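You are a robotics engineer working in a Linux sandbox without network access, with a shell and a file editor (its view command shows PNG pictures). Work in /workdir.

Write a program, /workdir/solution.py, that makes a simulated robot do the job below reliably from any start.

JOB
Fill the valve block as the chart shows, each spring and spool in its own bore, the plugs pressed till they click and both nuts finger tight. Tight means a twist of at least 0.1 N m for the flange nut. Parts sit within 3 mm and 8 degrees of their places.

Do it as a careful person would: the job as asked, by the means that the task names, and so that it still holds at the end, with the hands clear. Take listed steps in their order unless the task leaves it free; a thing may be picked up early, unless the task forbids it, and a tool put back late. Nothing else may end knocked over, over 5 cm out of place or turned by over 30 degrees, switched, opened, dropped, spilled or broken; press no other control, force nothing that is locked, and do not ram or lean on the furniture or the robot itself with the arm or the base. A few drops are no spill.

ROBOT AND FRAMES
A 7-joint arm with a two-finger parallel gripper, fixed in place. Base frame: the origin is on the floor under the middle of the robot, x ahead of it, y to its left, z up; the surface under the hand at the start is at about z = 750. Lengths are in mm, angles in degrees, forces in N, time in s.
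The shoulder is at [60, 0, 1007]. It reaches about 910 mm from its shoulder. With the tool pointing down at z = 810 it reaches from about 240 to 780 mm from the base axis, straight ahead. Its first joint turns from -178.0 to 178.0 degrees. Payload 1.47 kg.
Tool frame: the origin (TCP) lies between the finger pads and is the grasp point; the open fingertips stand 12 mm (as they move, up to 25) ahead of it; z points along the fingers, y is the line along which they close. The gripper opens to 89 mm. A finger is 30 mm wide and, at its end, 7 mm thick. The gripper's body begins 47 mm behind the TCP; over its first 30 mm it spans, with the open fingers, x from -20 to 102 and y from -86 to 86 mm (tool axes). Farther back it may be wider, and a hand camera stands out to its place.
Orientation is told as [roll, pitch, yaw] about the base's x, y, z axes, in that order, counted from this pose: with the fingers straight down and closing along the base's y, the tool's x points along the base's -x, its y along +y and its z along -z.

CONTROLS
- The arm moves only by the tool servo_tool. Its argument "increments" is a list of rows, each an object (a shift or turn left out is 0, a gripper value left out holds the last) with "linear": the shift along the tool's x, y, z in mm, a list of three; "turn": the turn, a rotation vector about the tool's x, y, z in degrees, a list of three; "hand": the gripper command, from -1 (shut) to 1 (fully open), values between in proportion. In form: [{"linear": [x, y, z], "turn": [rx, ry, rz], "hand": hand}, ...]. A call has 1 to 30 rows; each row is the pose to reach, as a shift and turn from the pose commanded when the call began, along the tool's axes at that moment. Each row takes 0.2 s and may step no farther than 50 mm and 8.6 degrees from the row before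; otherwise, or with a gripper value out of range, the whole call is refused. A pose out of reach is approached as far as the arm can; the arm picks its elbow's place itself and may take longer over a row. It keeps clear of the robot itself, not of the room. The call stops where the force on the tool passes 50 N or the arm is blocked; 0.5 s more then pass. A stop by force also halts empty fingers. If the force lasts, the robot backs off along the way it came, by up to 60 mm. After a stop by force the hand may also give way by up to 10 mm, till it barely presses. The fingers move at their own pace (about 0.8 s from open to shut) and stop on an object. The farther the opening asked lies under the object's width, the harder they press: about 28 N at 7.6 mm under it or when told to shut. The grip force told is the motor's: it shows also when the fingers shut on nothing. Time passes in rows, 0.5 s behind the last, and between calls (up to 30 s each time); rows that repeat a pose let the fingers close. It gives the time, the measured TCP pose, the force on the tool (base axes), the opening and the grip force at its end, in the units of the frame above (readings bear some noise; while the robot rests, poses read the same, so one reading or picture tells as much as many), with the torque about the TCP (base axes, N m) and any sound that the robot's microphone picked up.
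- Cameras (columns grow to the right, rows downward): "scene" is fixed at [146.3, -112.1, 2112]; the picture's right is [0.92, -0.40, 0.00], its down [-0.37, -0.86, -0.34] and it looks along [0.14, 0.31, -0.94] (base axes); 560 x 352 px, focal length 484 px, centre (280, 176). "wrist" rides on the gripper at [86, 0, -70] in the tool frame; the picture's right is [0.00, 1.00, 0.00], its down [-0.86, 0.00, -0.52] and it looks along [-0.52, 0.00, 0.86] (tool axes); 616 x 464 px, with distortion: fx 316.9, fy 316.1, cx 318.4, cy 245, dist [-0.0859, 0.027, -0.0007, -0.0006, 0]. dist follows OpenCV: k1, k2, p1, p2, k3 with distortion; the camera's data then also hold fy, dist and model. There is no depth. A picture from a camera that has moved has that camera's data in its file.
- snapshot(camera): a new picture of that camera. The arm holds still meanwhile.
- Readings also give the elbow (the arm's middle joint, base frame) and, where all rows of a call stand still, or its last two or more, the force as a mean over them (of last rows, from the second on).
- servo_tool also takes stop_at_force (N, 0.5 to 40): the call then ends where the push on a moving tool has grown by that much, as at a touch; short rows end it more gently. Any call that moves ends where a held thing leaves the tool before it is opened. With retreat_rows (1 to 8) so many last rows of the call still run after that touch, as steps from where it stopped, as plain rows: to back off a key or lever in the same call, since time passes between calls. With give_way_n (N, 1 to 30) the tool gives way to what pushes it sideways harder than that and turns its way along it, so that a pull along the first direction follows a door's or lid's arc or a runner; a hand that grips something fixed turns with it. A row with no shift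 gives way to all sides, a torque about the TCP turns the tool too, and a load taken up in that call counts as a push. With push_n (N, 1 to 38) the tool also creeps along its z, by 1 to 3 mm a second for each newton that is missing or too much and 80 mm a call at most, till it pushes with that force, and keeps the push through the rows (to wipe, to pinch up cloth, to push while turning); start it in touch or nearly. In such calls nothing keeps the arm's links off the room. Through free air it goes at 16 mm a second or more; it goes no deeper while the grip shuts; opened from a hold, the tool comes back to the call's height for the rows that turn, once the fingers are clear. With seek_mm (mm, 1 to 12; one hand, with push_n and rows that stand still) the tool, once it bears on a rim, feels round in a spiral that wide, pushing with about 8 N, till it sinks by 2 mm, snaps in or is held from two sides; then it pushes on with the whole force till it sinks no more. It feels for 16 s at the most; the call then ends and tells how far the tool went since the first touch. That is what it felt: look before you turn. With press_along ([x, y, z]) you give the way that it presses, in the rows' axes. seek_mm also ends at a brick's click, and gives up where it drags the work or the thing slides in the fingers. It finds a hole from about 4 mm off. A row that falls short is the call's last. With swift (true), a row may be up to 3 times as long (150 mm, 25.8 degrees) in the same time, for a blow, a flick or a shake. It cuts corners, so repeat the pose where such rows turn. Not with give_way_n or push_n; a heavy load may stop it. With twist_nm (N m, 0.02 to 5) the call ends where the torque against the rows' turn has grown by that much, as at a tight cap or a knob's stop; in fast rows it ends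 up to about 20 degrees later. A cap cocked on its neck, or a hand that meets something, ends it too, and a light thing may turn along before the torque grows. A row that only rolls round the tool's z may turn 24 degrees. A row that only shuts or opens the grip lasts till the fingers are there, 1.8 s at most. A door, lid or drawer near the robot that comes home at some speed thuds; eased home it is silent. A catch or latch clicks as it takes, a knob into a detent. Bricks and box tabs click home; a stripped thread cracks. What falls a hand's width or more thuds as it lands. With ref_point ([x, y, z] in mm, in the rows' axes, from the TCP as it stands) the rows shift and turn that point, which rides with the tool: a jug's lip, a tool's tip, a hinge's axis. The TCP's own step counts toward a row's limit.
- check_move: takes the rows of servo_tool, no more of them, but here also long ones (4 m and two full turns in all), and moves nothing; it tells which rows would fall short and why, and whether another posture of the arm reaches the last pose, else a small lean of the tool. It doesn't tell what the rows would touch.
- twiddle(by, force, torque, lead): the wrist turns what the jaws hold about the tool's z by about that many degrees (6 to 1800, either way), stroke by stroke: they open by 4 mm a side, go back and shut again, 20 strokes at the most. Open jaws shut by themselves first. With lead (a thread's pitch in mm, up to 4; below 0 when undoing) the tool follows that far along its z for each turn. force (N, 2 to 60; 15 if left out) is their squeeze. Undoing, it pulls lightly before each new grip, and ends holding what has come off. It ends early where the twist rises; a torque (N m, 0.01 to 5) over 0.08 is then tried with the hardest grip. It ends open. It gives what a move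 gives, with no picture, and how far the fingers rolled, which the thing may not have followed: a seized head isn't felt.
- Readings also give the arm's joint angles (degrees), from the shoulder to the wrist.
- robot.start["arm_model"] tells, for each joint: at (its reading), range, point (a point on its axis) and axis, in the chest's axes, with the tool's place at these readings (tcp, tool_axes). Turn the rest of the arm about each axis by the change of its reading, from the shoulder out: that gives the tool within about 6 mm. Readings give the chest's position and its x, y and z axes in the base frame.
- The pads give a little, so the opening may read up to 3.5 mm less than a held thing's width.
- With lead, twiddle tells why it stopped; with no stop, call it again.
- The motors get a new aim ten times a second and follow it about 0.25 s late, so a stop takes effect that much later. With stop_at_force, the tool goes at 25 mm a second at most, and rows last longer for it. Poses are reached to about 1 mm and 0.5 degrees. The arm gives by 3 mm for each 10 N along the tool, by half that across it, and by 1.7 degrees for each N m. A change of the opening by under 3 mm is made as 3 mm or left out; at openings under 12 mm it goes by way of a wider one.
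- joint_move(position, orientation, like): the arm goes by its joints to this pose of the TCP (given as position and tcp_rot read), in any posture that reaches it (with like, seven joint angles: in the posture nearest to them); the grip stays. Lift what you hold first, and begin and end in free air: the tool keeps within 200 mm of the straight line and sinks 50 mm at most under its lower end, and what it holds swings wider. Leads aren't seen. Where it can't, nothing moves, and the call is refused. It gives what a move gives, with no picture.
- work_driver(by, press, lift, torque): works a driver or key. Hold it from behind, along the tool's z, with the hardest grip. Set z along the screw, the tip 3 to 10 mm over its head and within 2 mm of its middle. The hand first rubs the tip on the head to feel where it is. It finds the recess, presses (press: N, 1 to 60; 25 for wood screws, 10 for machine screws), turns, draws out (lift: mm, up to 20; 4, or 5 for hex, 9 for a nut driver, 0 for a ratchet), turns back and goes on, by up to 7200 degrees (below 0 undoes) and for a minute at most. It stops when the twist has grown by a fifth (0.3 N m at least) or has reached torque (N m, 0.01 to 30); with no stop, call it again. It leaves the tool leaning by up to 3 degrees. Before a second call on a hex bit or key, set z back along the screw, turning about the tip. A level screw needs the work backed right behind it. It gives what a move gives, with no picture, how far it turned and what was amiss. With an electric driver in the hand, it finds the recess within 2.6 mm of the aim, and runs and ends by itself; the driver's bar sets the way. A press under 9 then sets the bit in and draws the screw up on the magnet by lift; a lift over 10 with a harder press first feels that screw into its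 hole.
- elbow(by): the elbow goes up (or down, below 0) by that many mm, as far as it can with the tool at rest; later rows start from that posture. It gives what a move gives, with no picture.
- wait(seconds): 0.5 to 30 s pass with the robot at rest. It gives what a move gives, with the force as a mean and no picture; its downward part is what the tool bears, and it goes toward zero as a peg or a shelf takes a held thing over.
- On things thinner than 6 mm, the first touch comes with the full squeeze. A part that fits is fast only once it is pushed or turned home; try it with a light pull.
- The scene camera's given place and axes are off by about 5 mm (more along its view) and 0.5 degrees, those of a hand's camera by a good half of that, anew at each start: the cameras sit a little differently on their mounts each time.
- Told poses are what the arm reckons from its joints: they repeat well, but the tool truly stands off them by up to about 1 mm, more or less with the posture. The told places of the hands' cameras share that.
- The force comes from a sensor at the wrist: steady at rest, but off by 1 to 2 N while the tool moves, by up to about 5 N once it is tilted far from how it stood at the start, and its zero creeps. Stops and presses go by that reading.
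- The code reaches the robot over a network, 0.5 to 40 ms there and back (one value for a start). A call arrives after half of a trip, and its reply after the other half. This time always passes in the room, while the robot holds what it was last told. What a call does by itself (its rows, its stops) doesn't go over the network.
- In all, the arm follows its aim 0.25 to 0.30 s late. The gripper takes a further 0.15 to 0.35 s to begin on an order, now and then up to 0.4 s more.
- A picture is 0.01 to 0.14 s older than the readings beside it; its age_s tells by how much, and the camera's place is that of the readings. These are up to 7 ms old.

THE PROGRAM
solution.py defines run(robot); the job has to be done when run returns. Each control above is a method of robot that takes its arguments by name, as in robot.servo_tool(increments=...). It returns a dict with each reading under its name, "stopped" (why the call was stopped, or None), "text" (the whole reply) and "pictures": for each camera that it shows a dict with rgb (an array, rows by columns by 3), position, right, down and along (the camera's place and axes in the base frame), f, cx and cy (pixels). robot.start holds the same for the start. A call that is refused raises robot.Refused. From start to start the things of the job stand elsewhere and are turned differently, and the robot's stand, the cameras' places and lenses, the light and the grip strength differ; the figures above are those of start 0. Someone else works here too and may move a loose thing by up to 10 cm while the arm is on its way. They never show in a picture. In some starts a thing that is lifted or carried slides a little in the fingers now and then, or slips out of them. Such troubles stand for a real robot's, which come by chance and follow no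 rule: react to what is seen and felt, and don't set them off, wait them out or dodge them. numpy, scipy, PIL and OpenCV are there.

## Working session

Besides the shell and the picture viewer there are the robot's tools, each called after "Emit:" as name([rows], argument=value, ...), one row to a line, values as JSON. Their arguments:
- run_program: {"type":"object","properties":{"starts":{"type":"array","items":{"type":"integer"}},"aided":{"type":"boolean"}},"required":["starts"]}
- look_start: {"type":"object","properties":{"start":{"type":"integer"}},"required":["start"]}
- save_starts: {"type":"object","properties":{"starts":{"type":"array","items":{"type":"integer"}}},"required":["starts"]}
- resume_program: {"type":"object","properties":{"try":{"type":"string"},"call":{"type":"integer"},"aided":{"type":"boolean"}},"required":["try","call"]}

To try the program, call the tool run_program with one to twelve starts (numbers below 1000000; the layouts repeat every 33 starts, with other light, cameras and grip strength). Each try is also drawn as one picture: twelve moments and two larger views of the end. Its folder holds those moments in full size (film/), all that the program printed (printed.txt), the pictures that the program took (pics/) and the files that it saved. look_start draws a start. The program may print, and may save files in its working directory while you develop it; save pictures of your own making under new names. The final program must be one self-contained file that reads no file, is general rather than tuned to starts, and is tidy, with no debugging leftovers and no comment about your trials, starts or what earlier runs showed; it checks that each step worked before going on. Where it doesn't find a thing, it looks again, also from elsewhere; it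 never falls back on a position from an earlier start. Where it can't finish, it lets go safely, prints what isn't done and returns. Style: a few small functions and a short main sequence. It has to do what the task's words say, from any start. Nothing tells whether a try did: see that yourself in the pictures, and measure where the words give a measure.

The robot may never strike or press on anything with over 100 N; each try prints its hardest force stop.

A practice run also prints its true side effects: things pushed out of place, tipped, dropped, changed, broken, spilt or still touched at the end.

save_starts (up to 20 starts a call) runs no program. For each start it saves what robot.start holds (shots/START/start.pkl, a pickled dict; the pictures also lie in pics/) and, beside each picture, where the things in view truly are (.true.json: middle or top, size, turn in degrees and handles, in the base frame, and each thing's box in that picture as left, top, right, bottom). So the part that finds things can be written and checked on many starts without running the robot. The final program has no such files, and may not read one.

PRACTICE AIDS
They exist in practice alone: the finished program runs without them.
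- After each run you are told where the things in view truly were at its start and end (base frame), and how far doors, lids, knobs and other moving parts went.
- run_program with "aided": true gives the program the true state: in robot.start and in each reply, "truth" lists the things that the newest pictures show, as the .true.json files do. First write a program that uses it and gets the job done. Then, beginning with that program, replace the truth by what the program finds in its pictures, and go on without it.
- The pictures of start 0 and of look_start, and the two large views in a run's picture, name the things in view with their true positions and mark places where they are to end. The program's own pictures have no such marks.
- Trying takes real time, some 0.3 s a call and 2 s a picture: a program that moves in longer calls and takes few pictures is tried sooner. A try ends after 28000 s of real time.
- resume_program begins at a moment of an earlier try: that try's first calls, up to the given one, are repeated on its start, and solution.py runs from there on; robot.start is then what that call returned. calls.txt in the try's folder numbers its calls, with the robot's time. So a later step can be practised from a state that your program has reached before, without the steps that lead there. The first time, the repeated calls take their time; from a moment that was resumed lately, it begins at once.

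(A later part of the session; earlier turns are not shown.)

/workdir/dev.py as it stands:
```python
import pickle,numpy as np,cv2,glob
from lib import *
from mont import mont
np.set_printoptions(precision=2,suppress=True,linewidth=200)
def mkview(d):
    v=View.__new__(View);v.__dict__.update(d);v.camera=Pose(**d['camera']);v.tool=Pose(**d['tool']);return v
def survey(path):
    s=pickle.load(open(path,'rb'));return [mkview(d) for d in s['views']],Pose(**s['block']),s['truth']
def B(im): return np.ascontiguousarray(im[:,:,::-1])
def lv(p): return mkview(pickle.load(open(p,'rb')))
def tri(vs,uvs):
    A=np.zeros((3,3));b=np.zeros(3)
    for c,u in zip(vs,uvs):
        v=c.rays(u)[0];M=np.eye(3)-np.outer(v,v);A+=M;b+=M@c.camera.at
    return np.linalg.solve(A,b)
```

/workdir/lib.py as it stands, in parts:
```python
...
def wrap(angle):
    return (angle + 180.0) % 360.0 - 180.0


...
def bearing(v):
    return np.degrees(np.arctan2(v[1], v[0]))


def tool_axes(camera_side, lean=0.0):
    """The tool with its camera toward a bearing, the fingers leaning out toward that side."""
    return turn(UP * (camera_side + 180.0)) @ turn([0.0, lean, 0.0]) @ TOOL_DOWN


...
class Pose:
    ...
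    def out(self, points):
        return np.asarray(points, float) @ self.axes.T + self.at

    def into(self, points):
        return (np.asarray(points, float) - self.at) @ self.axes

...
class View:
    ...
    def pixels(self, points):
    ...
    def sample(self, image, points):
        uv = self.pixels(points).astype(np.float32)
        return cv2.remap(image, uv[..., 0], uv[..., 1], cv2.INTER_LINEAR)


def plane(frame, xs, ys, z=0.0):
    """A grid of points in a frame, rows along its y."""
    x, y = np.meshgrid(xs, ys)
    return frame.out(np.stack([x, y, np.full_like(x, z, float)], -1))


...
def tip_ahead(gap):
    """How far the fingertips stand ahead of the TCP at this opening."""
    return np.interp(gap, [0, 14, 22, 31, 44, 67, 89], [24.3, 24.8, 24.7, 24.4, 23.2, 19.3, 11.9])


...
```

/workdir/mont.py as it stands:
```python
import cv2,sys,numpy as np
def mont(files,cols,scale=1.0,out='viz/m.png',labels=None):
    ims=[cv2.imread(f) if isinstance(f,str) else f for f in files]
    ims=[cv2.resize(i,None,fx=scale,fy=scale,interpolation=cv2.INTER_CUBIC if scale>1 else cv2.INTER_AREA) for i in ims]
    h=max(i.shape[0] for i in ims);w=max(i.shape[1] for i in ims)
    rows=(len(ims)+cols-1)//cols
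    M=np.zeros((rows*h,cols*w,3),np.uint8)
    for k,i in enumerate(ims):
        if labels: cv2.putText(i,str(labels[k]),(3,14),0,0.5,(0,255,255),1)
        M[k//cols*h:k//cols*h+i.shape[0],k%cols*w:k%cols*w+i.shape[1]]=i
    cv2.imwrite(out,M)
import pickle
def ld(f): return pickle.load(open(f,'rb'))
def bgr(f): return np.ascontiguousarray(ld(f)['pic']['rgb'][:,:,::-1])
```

```bash
cd /workdir && cat >> dev.py <<'EOF'
def spath(i): return glob.glob(f'/workdir/runs/0[01][019]_start{i}/survey.pkl')[-1]
EOF
python -c "
from dev import *
for i in range(33): print(i,spath(i),len(survey(spath(i))[2]),end='; ')
v,b,t=survey(spath(14))
print(t[0])
mont([B(x.rgb) for x in v[4:]],3,0.85)
"; cat exp4.py
```

```text
0 /workdir/runs/009_start0/survey.pkl 26; 1 /workdir/runs/009_start1/survey.pkl 19; 2 /workdir/runs/009_start2/survey.pkl 25; 3 /workdir/runs/009_start3/survey.pkl 20; 4 /workdir/runs/009_start4/survey.pkl 20; 5 /workdir/runs/009_start5/survey.pkl 23; 6 /workdir/runs/009_start6/survey.pkl 22; 7 /workdir/runs/009_start7/survey.pkl 26; 8 /workdir/runs/009_start8/survey.pkl 19; 9 /workdir/runs/009_start9/survey.pkl 21; 10 /workdir/runs/009_start10/survey.pkl 20; 11 /workdir/runs/009_start11/survey.pkl 21; 12 /workdir/runs/010_start12/survey.pkl 19; 13 /workdir/runs/010_start13/survey.pkl 23; 14 /workdir/runs/010_start14/survey.pkl 23; 15 /workdir/runs/010_start15/survey.pkl 23; 16 /workdir/runs/010_start16/survey.pkl 22; 17 /workdir/runs/010_start17/survey.pkl 22; 18 /workdir/runs/010_start18/survey.pkl 20; 19 /workdir/runs/010_start19/survey.pkl 19; 20 /workdir/runs/010_start20/survey.pkl 20; 21 /workdir/runs/010_start21/survey.pkl 23; 22 /workdir/runs/010_start22/survey.pkl 26; 23 /workdir/runs/011_start23/survey.pkl 24; 24 /workdir/runs/011_start24/survey.pkl 25; 25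 /workdir/runs/011_start25/survey.pkl 20; 26 /workdir/runs/011_start26/survey.pkl 22; 27 /workdir/runs/011_start27/survey.pkl 22; 28 /workdir/runs/011_start28/survey.pkl 23; 29 /workdir/runs/011_start29/survey.pkl 19; 30 /workdir/runs/011_start30/survey.pkl 21; 31 /workdir/runs/011_start31/survey.pkl 19; 32 /workdir/runs/011_start32/survey.pkl 22; {'name': 'purple spring', 'centre': [413.0, 464.0, 765.0], 'size': [14.0, 14.0, 22.0], 'yaw': 86.0, 'tilt': 0, 'foot_top_z': [754.0, 776.0]}
def run(robot):
    arm=Arm(robot);t0=time.time()
    T=robot.start['truth']
    if isinstance(T,dict): T=T['things']
    block=spot_block(View(robot.start['pictures']['scene']))
    back=bearing(block.axes[:,1])
    go(arm,camera_pose(block.at,280,back))
    v=[arm.look()]
    block,_,qual=fit_block(v,spot_block(v[0]))
    for s,u in ((-90,0),(-90,70),(90,0)):
        go(arm,Pose(block.out([u,0,115]),tool_axes(back+s)));v.append(arm.look())
    block,m,qual=fit_block(v,block,True,(12,8,4,2,2));log(block.at,bearing(block.axes[:,0]),m,qual)
    arm.mount_error=m
    back=bearing(block.axes[:,1])
    def tru(name):
        arm.rest();r=robot.snapshot(camera='scene')
        log('   truth',[(block.into(t['centre']).round(1).tolist(),t['tilt'],t['foot_top_z']) for t in r['truth'] if t['name']==name and abs(block.into(t['centre'])[1])<25])
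    def fetch(t,g,side,tag,w=None):
        w=w or t['size'][0];top=t['foot_top_z'][1];c=np.array(t['centre'])
        ax=tool_axes(side)
        go(arm,Pose(np.r_[c[:2],930],ax),gap=w+16)
        arm.line(Pose(np.r_[c[:2],top+60],ax));save(arm.look(),tag+'_hover')
        arm.line(Pose(np.r_[c[:2],top-g+24.7],ax),step=10);save(arm.look(),tag+'_open')
        arm.grip(0);show(arm.reading,tag+' grip')
        arm.line(arm.aim.shifted(UP*40));save(arm.look(),tag+'_held');show(arm.reading,' lifted')
        arm.line(Pose(np.r_[c[:2],930],ax))
        return top-t['foot_top_z'][0]-g+24.7
    def over(x,z,side,tag):
        go(arm,Pose(block.out([x,0,100]),tool_axes(back+side)))
        arm.line(Pose(block.out([x,0,z]),tool_axes(back+side)));save(arm.look(),tag+'_over')
    def get(n): return [t for t in T if t['name']==n]
    sides={'silver spool':back+90,'green spring':back+60,'black spool':back+100,'purple spring':back-90}
    for k,(a,b) in enumerate((('purple','gold'),('blue','silver'),('yellow','red'),('green','black'))):
        for name in (a+' spring',b+' spool'):
            tag=name.split()[0]
            L=fetch(get(name)[0],8 if 'spring' in name else 10,sides.get(name,back+90),tag)
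            over(BORE_X[k],L+4,90,tag)
            arm.line(Pose(block.out([BORE_X[k],0,27]),arm.aim.axes),step=3,stop_at_force=3);show(arm.reading,' in');log(block.into(arm.pose.at))
            arm.grip(get(name)[0]['size'][0]+8);show(arm.reading,' open')
            arm.line(Pose(block.out([BORE_X[k],0,100]),arm.aim.axes))
            arm.line(Pose(block.out([BORE_X[k]+70,0,100]),arm.aim.axes));save(arm.look(),tag+'_done');tru(name)
    for k,t in enumerate(get('bore plug')):
        tag='plug%d'%k
        L=fetch(t,9,back-90 if k!=2 else back-20,tag)
        over(BORE_X[k],L+4,90,tag)
        for f in (3,10,10,10):
            arm.line(Pose(block.out([BORE_X[k],0,20]),arm.aim.axes),step=1.5,stop_at_force=f);show(arm.reading,' in');log(block.into(arm.pose.at))
            if 'click' in arm.reading['text']: log(arm.reading['text']);break
        arm.grip(34);show(arm.reading,' open')
        arm.line(Pose(block.out([BORE_X[k],0,100]),arm.aim.axes));save(arm.look(),tag+'_done');tru('bore plug')
    t=get('retaining bar')[0]
    L=fetch(t,7,back+90,'bar',26)
    over(0,L+30,90,'bar')
    arm.line(Pose(block.out([0,0,20]),arm.aim.axes),step=2,stop_at_force=4);show(arm.reading,' in');log(block.into(arm.pose.at))
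    arm.grip(40);arm.line(Pose(block.out([0,0,110]),arm.aim.axes));save(arm.look(),'bar_done');tru('retaining bar')
    for k,t in enumerate(get('flange nut')):
        tag='nut%d'%k
        L=fetch(t,7,back+90,tag)
        over(STUD_X[k],L+30,0,tag)
        arm.line(Pose(block.out([STUD_X[k],0,40]),arm.aim.axes),step=1,stop_at_force=3);show(arm.reading,' in');log(block.into(arm.pose.at))
        for j in range(4):
            r=arm.note(robot.twiddle(by=1080,lead=1.25,torque=0.15));show(r,'tw');log(block.into(arm.pose.at),r['tcp_rot'])
            if j==0: log(r['text'])
            if 'twist' in r['text'] or 'torque rose' in r['text']: break
        arm.line(arm.aim.shifted(UP*70));save(arm.look(),tag+'_done');tru('flange nut')
    log(arm.reading['time'],time.time()-t0)
```

View /workdir/viz/m.png

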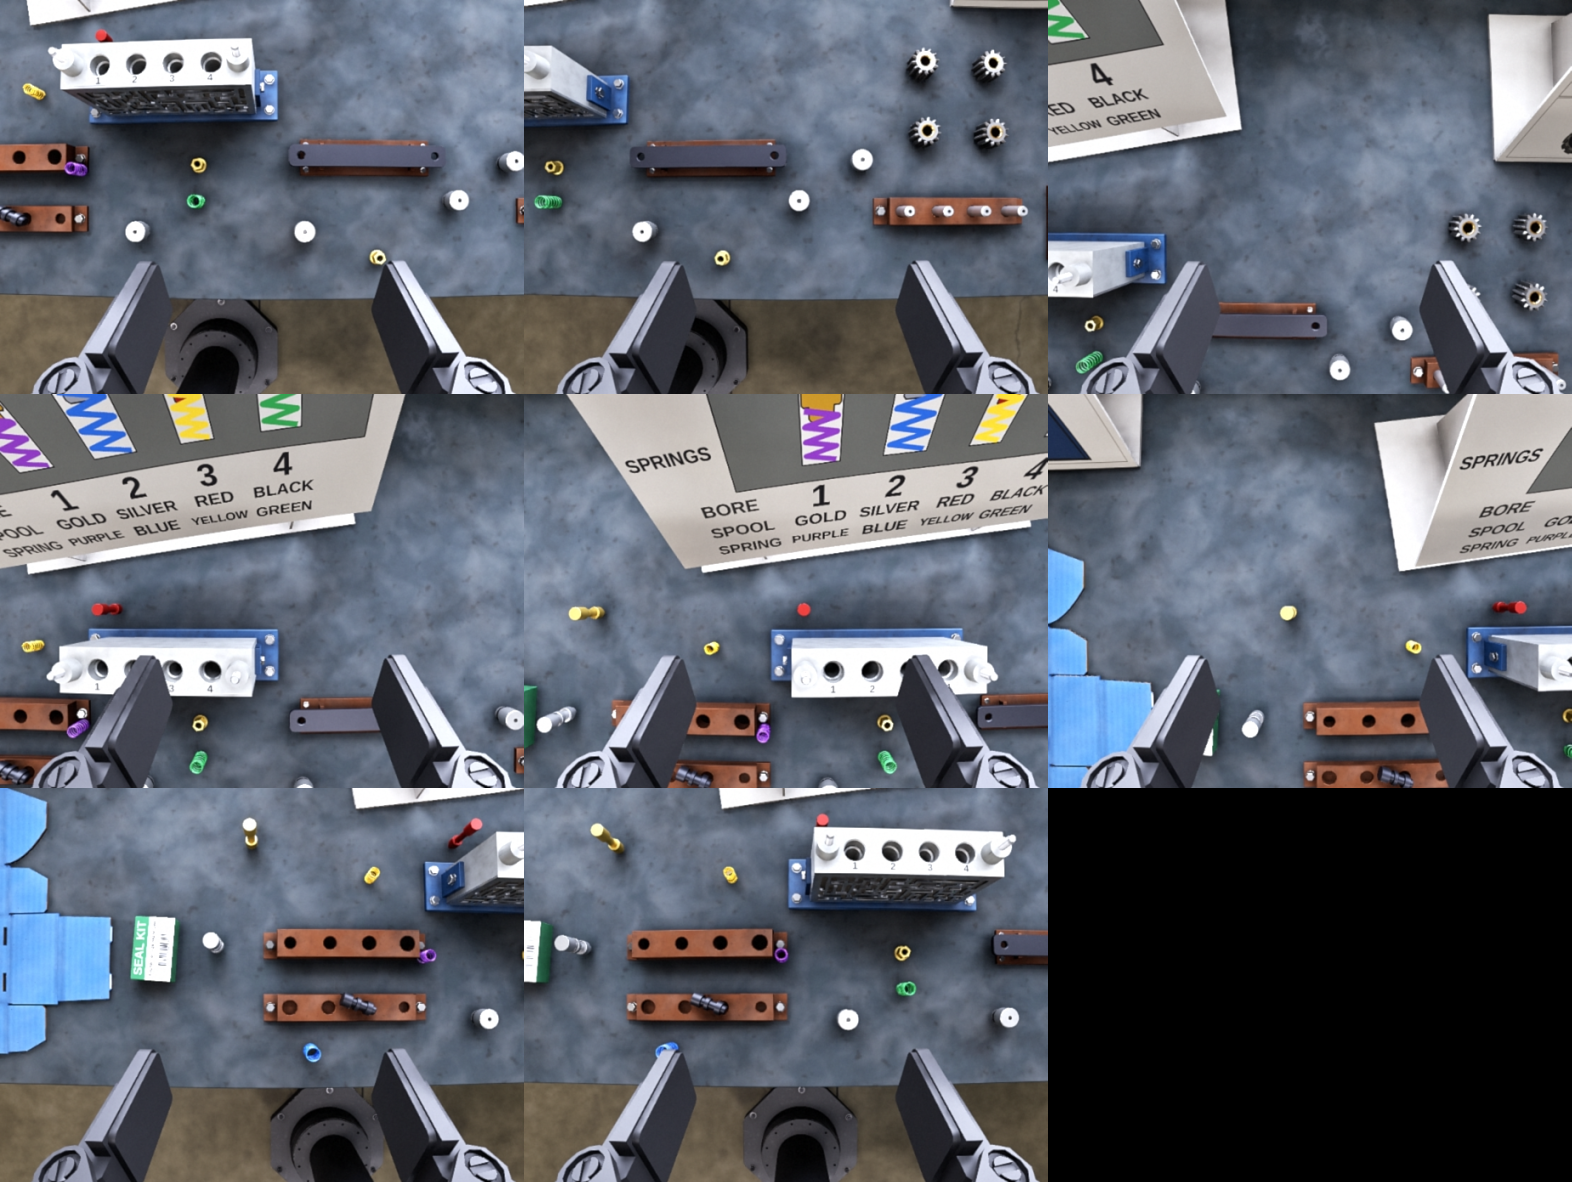

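```bash
cd /workdir && cat > t1.py <<'EOF'
from dev import *
names=['purple spring','blue spring','yellow spring','green spring','gold spool','silver spool','red spool','black spool','bore plug','flange nut']
ims=[]
for n in names:
  for i in range(0,33,2):
    vs,b,T=survey(spath(i))
    t=[x for x in T if x['name']==n][0];c=np.array(t['centre'])
    best=sorted(vs[4:],key=lambda v:np.linalg.norm(v.pixels(c)-[308,170]))[1]
    u=best.pixels(c)
    ims.append(B(cv2.getRectSubPix(best.rgb,(46,46),tuple(map(float,u)))))
mont(ims,17,2.0)
EOF
python t1.py
```

```text
(no output)
```

View /workdir/viz/m.png

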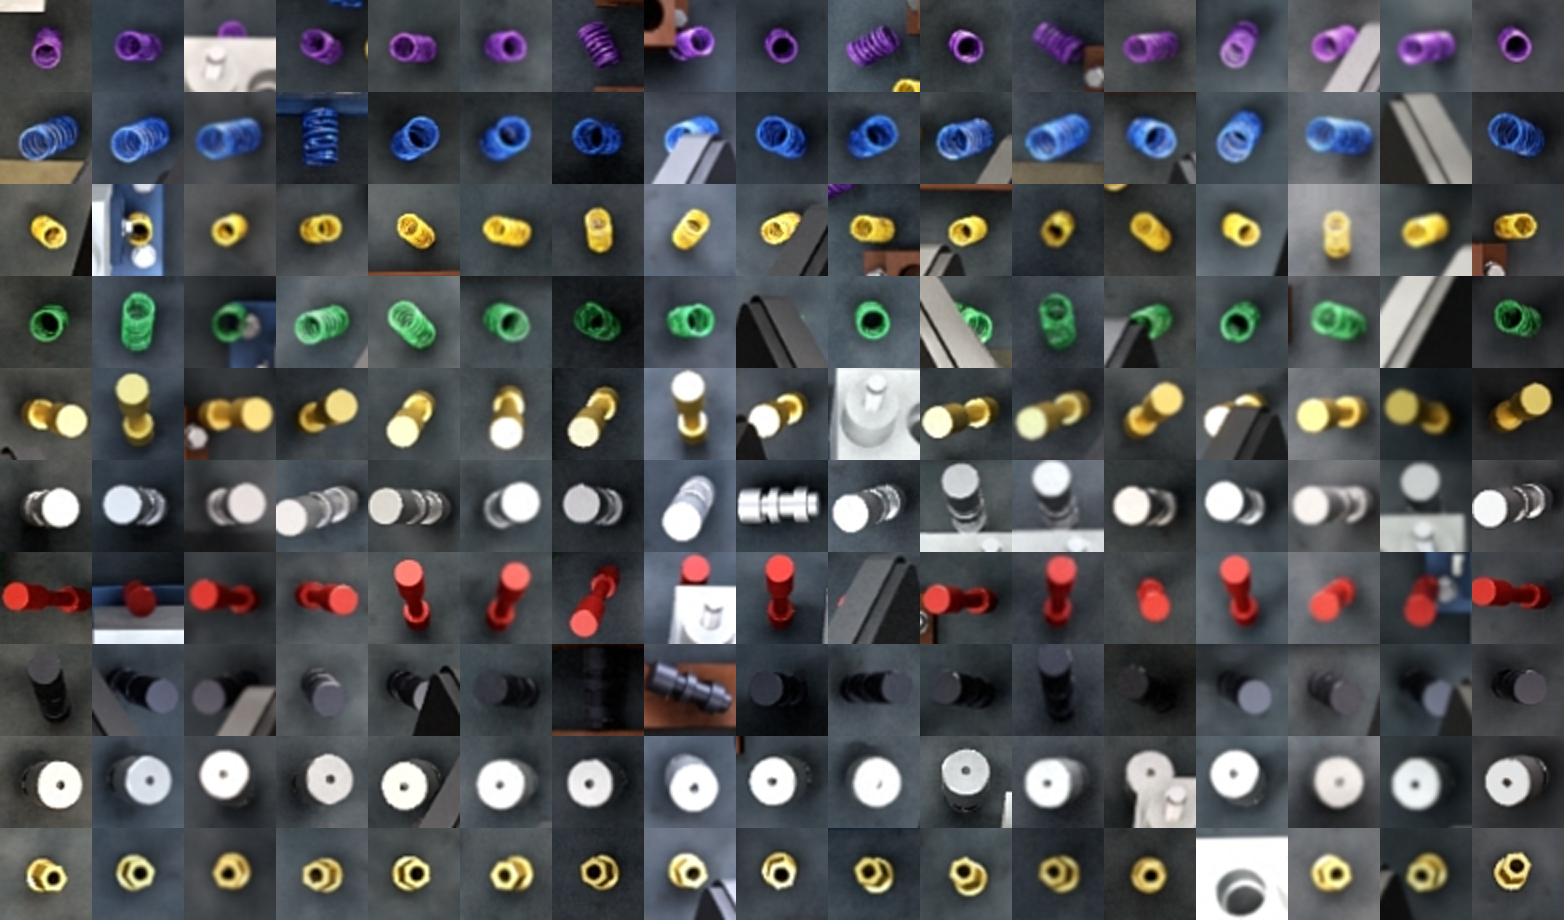

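```bash
cd /workdir && cat > t2.py <<'EOF'
from dev import *
names=['purple spring','blue spring','yellow spring','green spring','gold spool','silver spool','red spool','black spool','bore plug','flange nut']
S=[survey(spath(i)) for i in range(33)]
for n in names+['plate','rack','bench']:
  H=[]
  for vs,b,T in S:
    if n in names:
        t=[x for x in T if x['name']==n][0];c=np.array(t['centre']);pts=c+np.array([[x,y,z] for x in (-3,0,3) for y in (-3,0,3) for z in (0,t['size'][2]/2-2)])
    else:
        c=b.out({'plate':[106,0,-76],'rack':[-220,-75,-62],'bench':[100,-220,-82]}[n]);pts=c+np.array([[x,y,0] for x in (-3,0,3) for y in (-3,0,3)])
    v=sorted(vs[4:],key=lambda v:np.linalg.norm(v.pixels(c)-[308,170]))[0]
    px=v.sample(cv2.cvtColor(v.rgb.astype(np.float32)/255,cv2.COLOR_RGB2HSV),pts[None])[0]
    px[:,0]=(px[:,0]+30)%360-30
    H.append(np.median(px,0))
  H=np.array(H);print(n.ljust(14),*[np.percentile(H[:,k],[0,10,50,90,100]) for k in range(3)])
for i,(vs,b,T) in enumerate(S):
    o=[]
    for t in T:
        p=b.into(t['centre'])
        if t['name'] in names and abs(p[0])<135 and abs(p[1])<62: o.append((t['name'][:8],p[:2].round().tolist(),t['foot_top_z'][0]-750))
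        if t['name']=='valve chart': ch=(p[:2].round(),wrap(t['yaw']-bearing(b.axes[:,0])).round())
    print(i,o,[sum(t['name']==n for t in T) for n in names]==[1]*8+[4,2])
EOF
python t2.py
```

```text
purple spring  [266.57 269.63 276.66 282.05 285.15] [0.44 0.58 0.76 0.9  0.95] [0.07 0.13 0.3  0.58 0.66]
blue spring    [214.59 221.52 223.54 225.54 228.45] [0.52 0.63 0.79 0.91 0.96] [0.06 0.13 0.31 0.57 0.64]
yellow spring  [31.46 40.46 46.15 48.9  51.28] [0.52 0.58 0.82 0.94 0.99] [0.2  0.31 0.58 0.85 0.97]
green spring   [123.54 128.91 132.73 138.8  159.37] [0.49 0.57 0.75 0.89 0.94] [0.05 0.1  0.21 0.52 0.69]
gold spool     [41.12 46.08 49.65 59.61 60.  ] [0.18 0.25 0.46 0.53 0.6 ] [0.6  0.84 0.92 1.   1.  ]
silver spool   [ -9.21   9.38  72.19 228.35 267.91] [0.   0.   0.02 0.05 0.09] [0.73 0.81 0.96 1.   1.  ]
red spool      [  0.63   1.53   2.58   4.48 208.98] [0.07 0.55 0.72 0.77 0.79] [0.48 0.75 0.9  1.   1.  ]
black spool    [123.95 227.38 239.61 264.95 287.86] [0.05 0.07 0.13 0.22 0.23] [0.13 0.18 0.3  0.47 0.63]
bore plug      [  2.93  10.55  57.38 208.52 288.83] [0.   0.   0.01 0.06 0.08] [0.75 0.83 0.98 1.   1.  ]
flange nut     [35.08 43.9  46.98 52.54 56.16] [0.11 0.25 0.54 0.67 0.76] [0.37 0.44 0.55 0.69 0.79]
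plate          [ 50.89 213.8  216.42 218.4  221.13] [0.25 0.38 0.51 0.58 0.68] [0.32 0.43 0.54 0.77 0.83]
rack           [16.63 17.27 18.92 19.99 20.91] [0.46 0.56 0.61 0.65 0.72] [0.28 0.36 0.49 0.63 0.75]
bench          [ 42.01 141.54 204.3  214.31 216.06] [0.   0.07 0.16 0.25 0.3 ] [0.16 0.25 0.32 0.46 1.  ]
0 [] True
1 [] True
2 [('red spoo', [-71.0, 29.0], 6.0), ('yellow s', [105.0, -2.0], 6.0)] True
3 [('black sp', [-48.0, -51.0], -2.0)] True
4 [('green sp', [-116.0, 24.0], 6.0)] True
5 [('bore plu', [123.0, 59.0], 0.0)] True
6 [('blue spr', [1.0, -44.0], -2.0), ('flange n', [-49.0, -42.0], 0.0)] True
7 [] True
8 [] True
9 [] True
10 [] True
11 [('gold spo', [-105.0, -29.0], 6.0)] True
12 [('flange n', [43.0, -44.0], 0.0)] True
13 [('green sp', [97.0, -62.0], 0.0)] True
14 [('red spoo', [-80.0, 57.0], 0.0)] True
15 [('green sp', [12.0, -44.0], 0.0), ('bore plu', [-128.0, 54.0], 0.0), ('flange n', [44.0, 59.0], 0.0)] True
16 [('red spoo', [-111.0, 57.0], 0.0)] True
17 [] True
18 [('gold spo', [-69.0, 40.0], 0.0), ('flange n', [-44.0, -55.0], 0.0)] True
19 [] True
20 [('flange n', [-36.0, -50.0], 0.0)] True
21 [] True
22 [('bore plu', [1.0, -58.0], 0.0)] True
23 [] True
24 [] True
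25 [] True
26 [('flange n', [37.0, 55.0], 0.0)] True
27 [('gold spo', [18.0, 54.0], -3.0)] True
28 [('bore plu', [4.0, 61.0], 0.0)] True
29 [('green sp', [-17.0, -53.0], 0.0)] True
30 [('red spoo', [-115.0, -16.0], 6.0)] True
31 [] True
32 [('gold spo', [30.0, -62.0], 0.0), ('bore plu', [83.0, -50.0], 0.0)] True
```

```bash
cd /workdir && cat > t3.py <<'EOF'
from dev import *
ims=[]
for i in (2,6,12,16,20,26,28,5):
    vs,b,T=survey(spath(i))
    P=plane(b,np.arange(-700,700,2.),np.arange(-300,400,2.),-79)
    st=[];
    for v in vs[4:]+vs[:1]:
        m=np.ones(v.rgb.shape[:2],np.uint8)*255;m[:2]=0;m[-2:]=0;m[:,:2]=0;m[:,-2:]=0
        cv2.fillPoly(m,[np.array([[20,464],[130,295],[175,295],[215,380],[200,464]]),np.array([[430,464],[420,380],[450,295],[500,295],[616,440],[616,464]])],0)
        im=v.sample(v.rgb,P).astype(float);ok=v.sample(m,P)==255
        im[~ok]=999;st.append(im)
    st=np.array(st);k=st.sum(3).argmin(0);im=np.take_along_axis(st,k[None,:,:,None],0)[0];im[im==999]=0
    ims.append(B(im[::-1].astype(np.uint8)))
mont(ims,2,1.0)
EOF
python t3.py
```

```text
(no output)
```

View /workdir/viz/m.png

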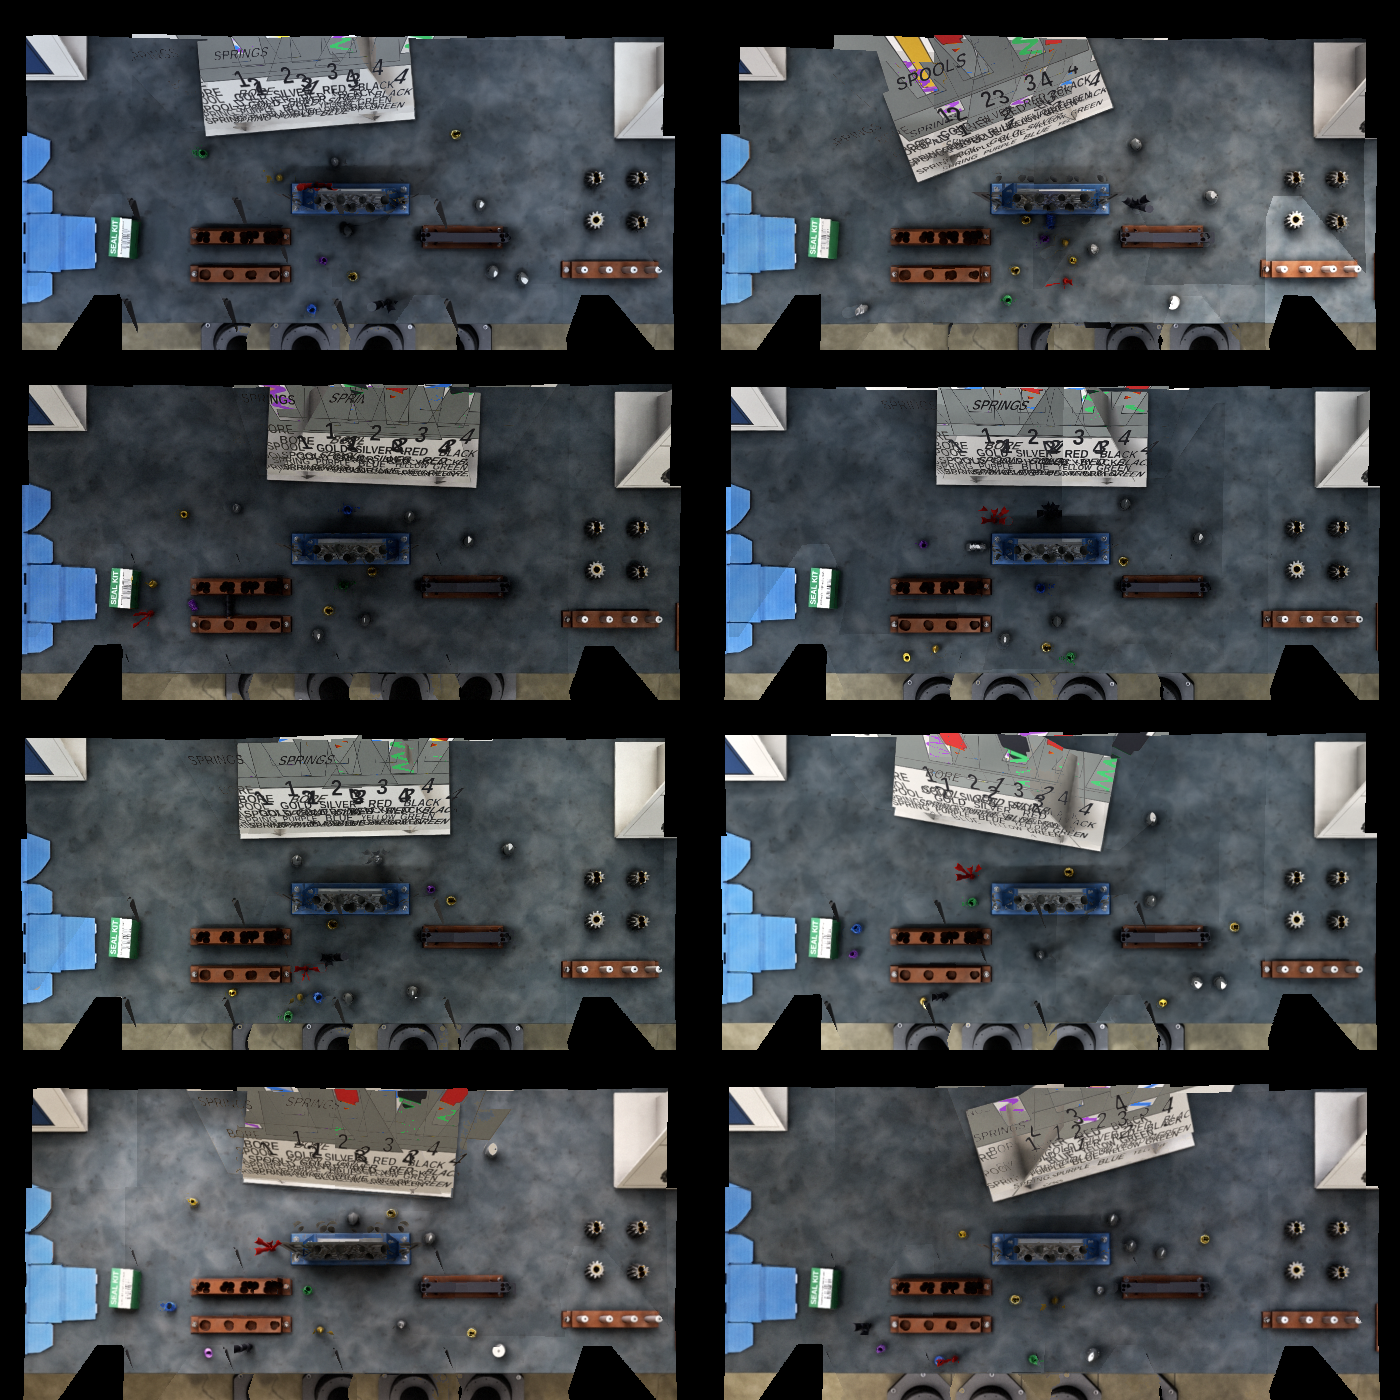

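```bash
cd /workdir
cat > t4.py <<'EOF'
from dev import *
def hand_boxes(gap):
    tip=tip_ahead(gap);h=gap/2
    F=[(15,h,h+7,0,8),(15,h,h+10,8,16),(15,h,h+13,16,30),(15,h,h+19,30,46),(17,h,h+27,46,54),(17,h,h+34,54,64)]
    out=[]
    for x,y0,y1,a,b in F:
        for s in (-1,1): out.append(((-x,x),(s*y0,s*y1),(tip-b,tip-a)))
    return out
ims=[]
vs,b,T=survey(spath(3))
for v in [vs[5],lv('runs/007_start0/plug0_hover.pkl'),lv('runs/007_start0/purple_held.pkl'),lv('runs/007_start0/nut0_held.pkl')]:
    im=B(v.rgb)
    for bx in hand_boxes(v.gap):
        P=v.tool.out(list(itertools.product(*bx)))
        cv2.polylines(im,[cv2.convexHull(v.pixels(P).astype(np.int32))],True,(0,255,0),1)
    ims.append(im)
mont(ims,2,1.2)
EOF
python t4.py
```

```text
(no output)
```

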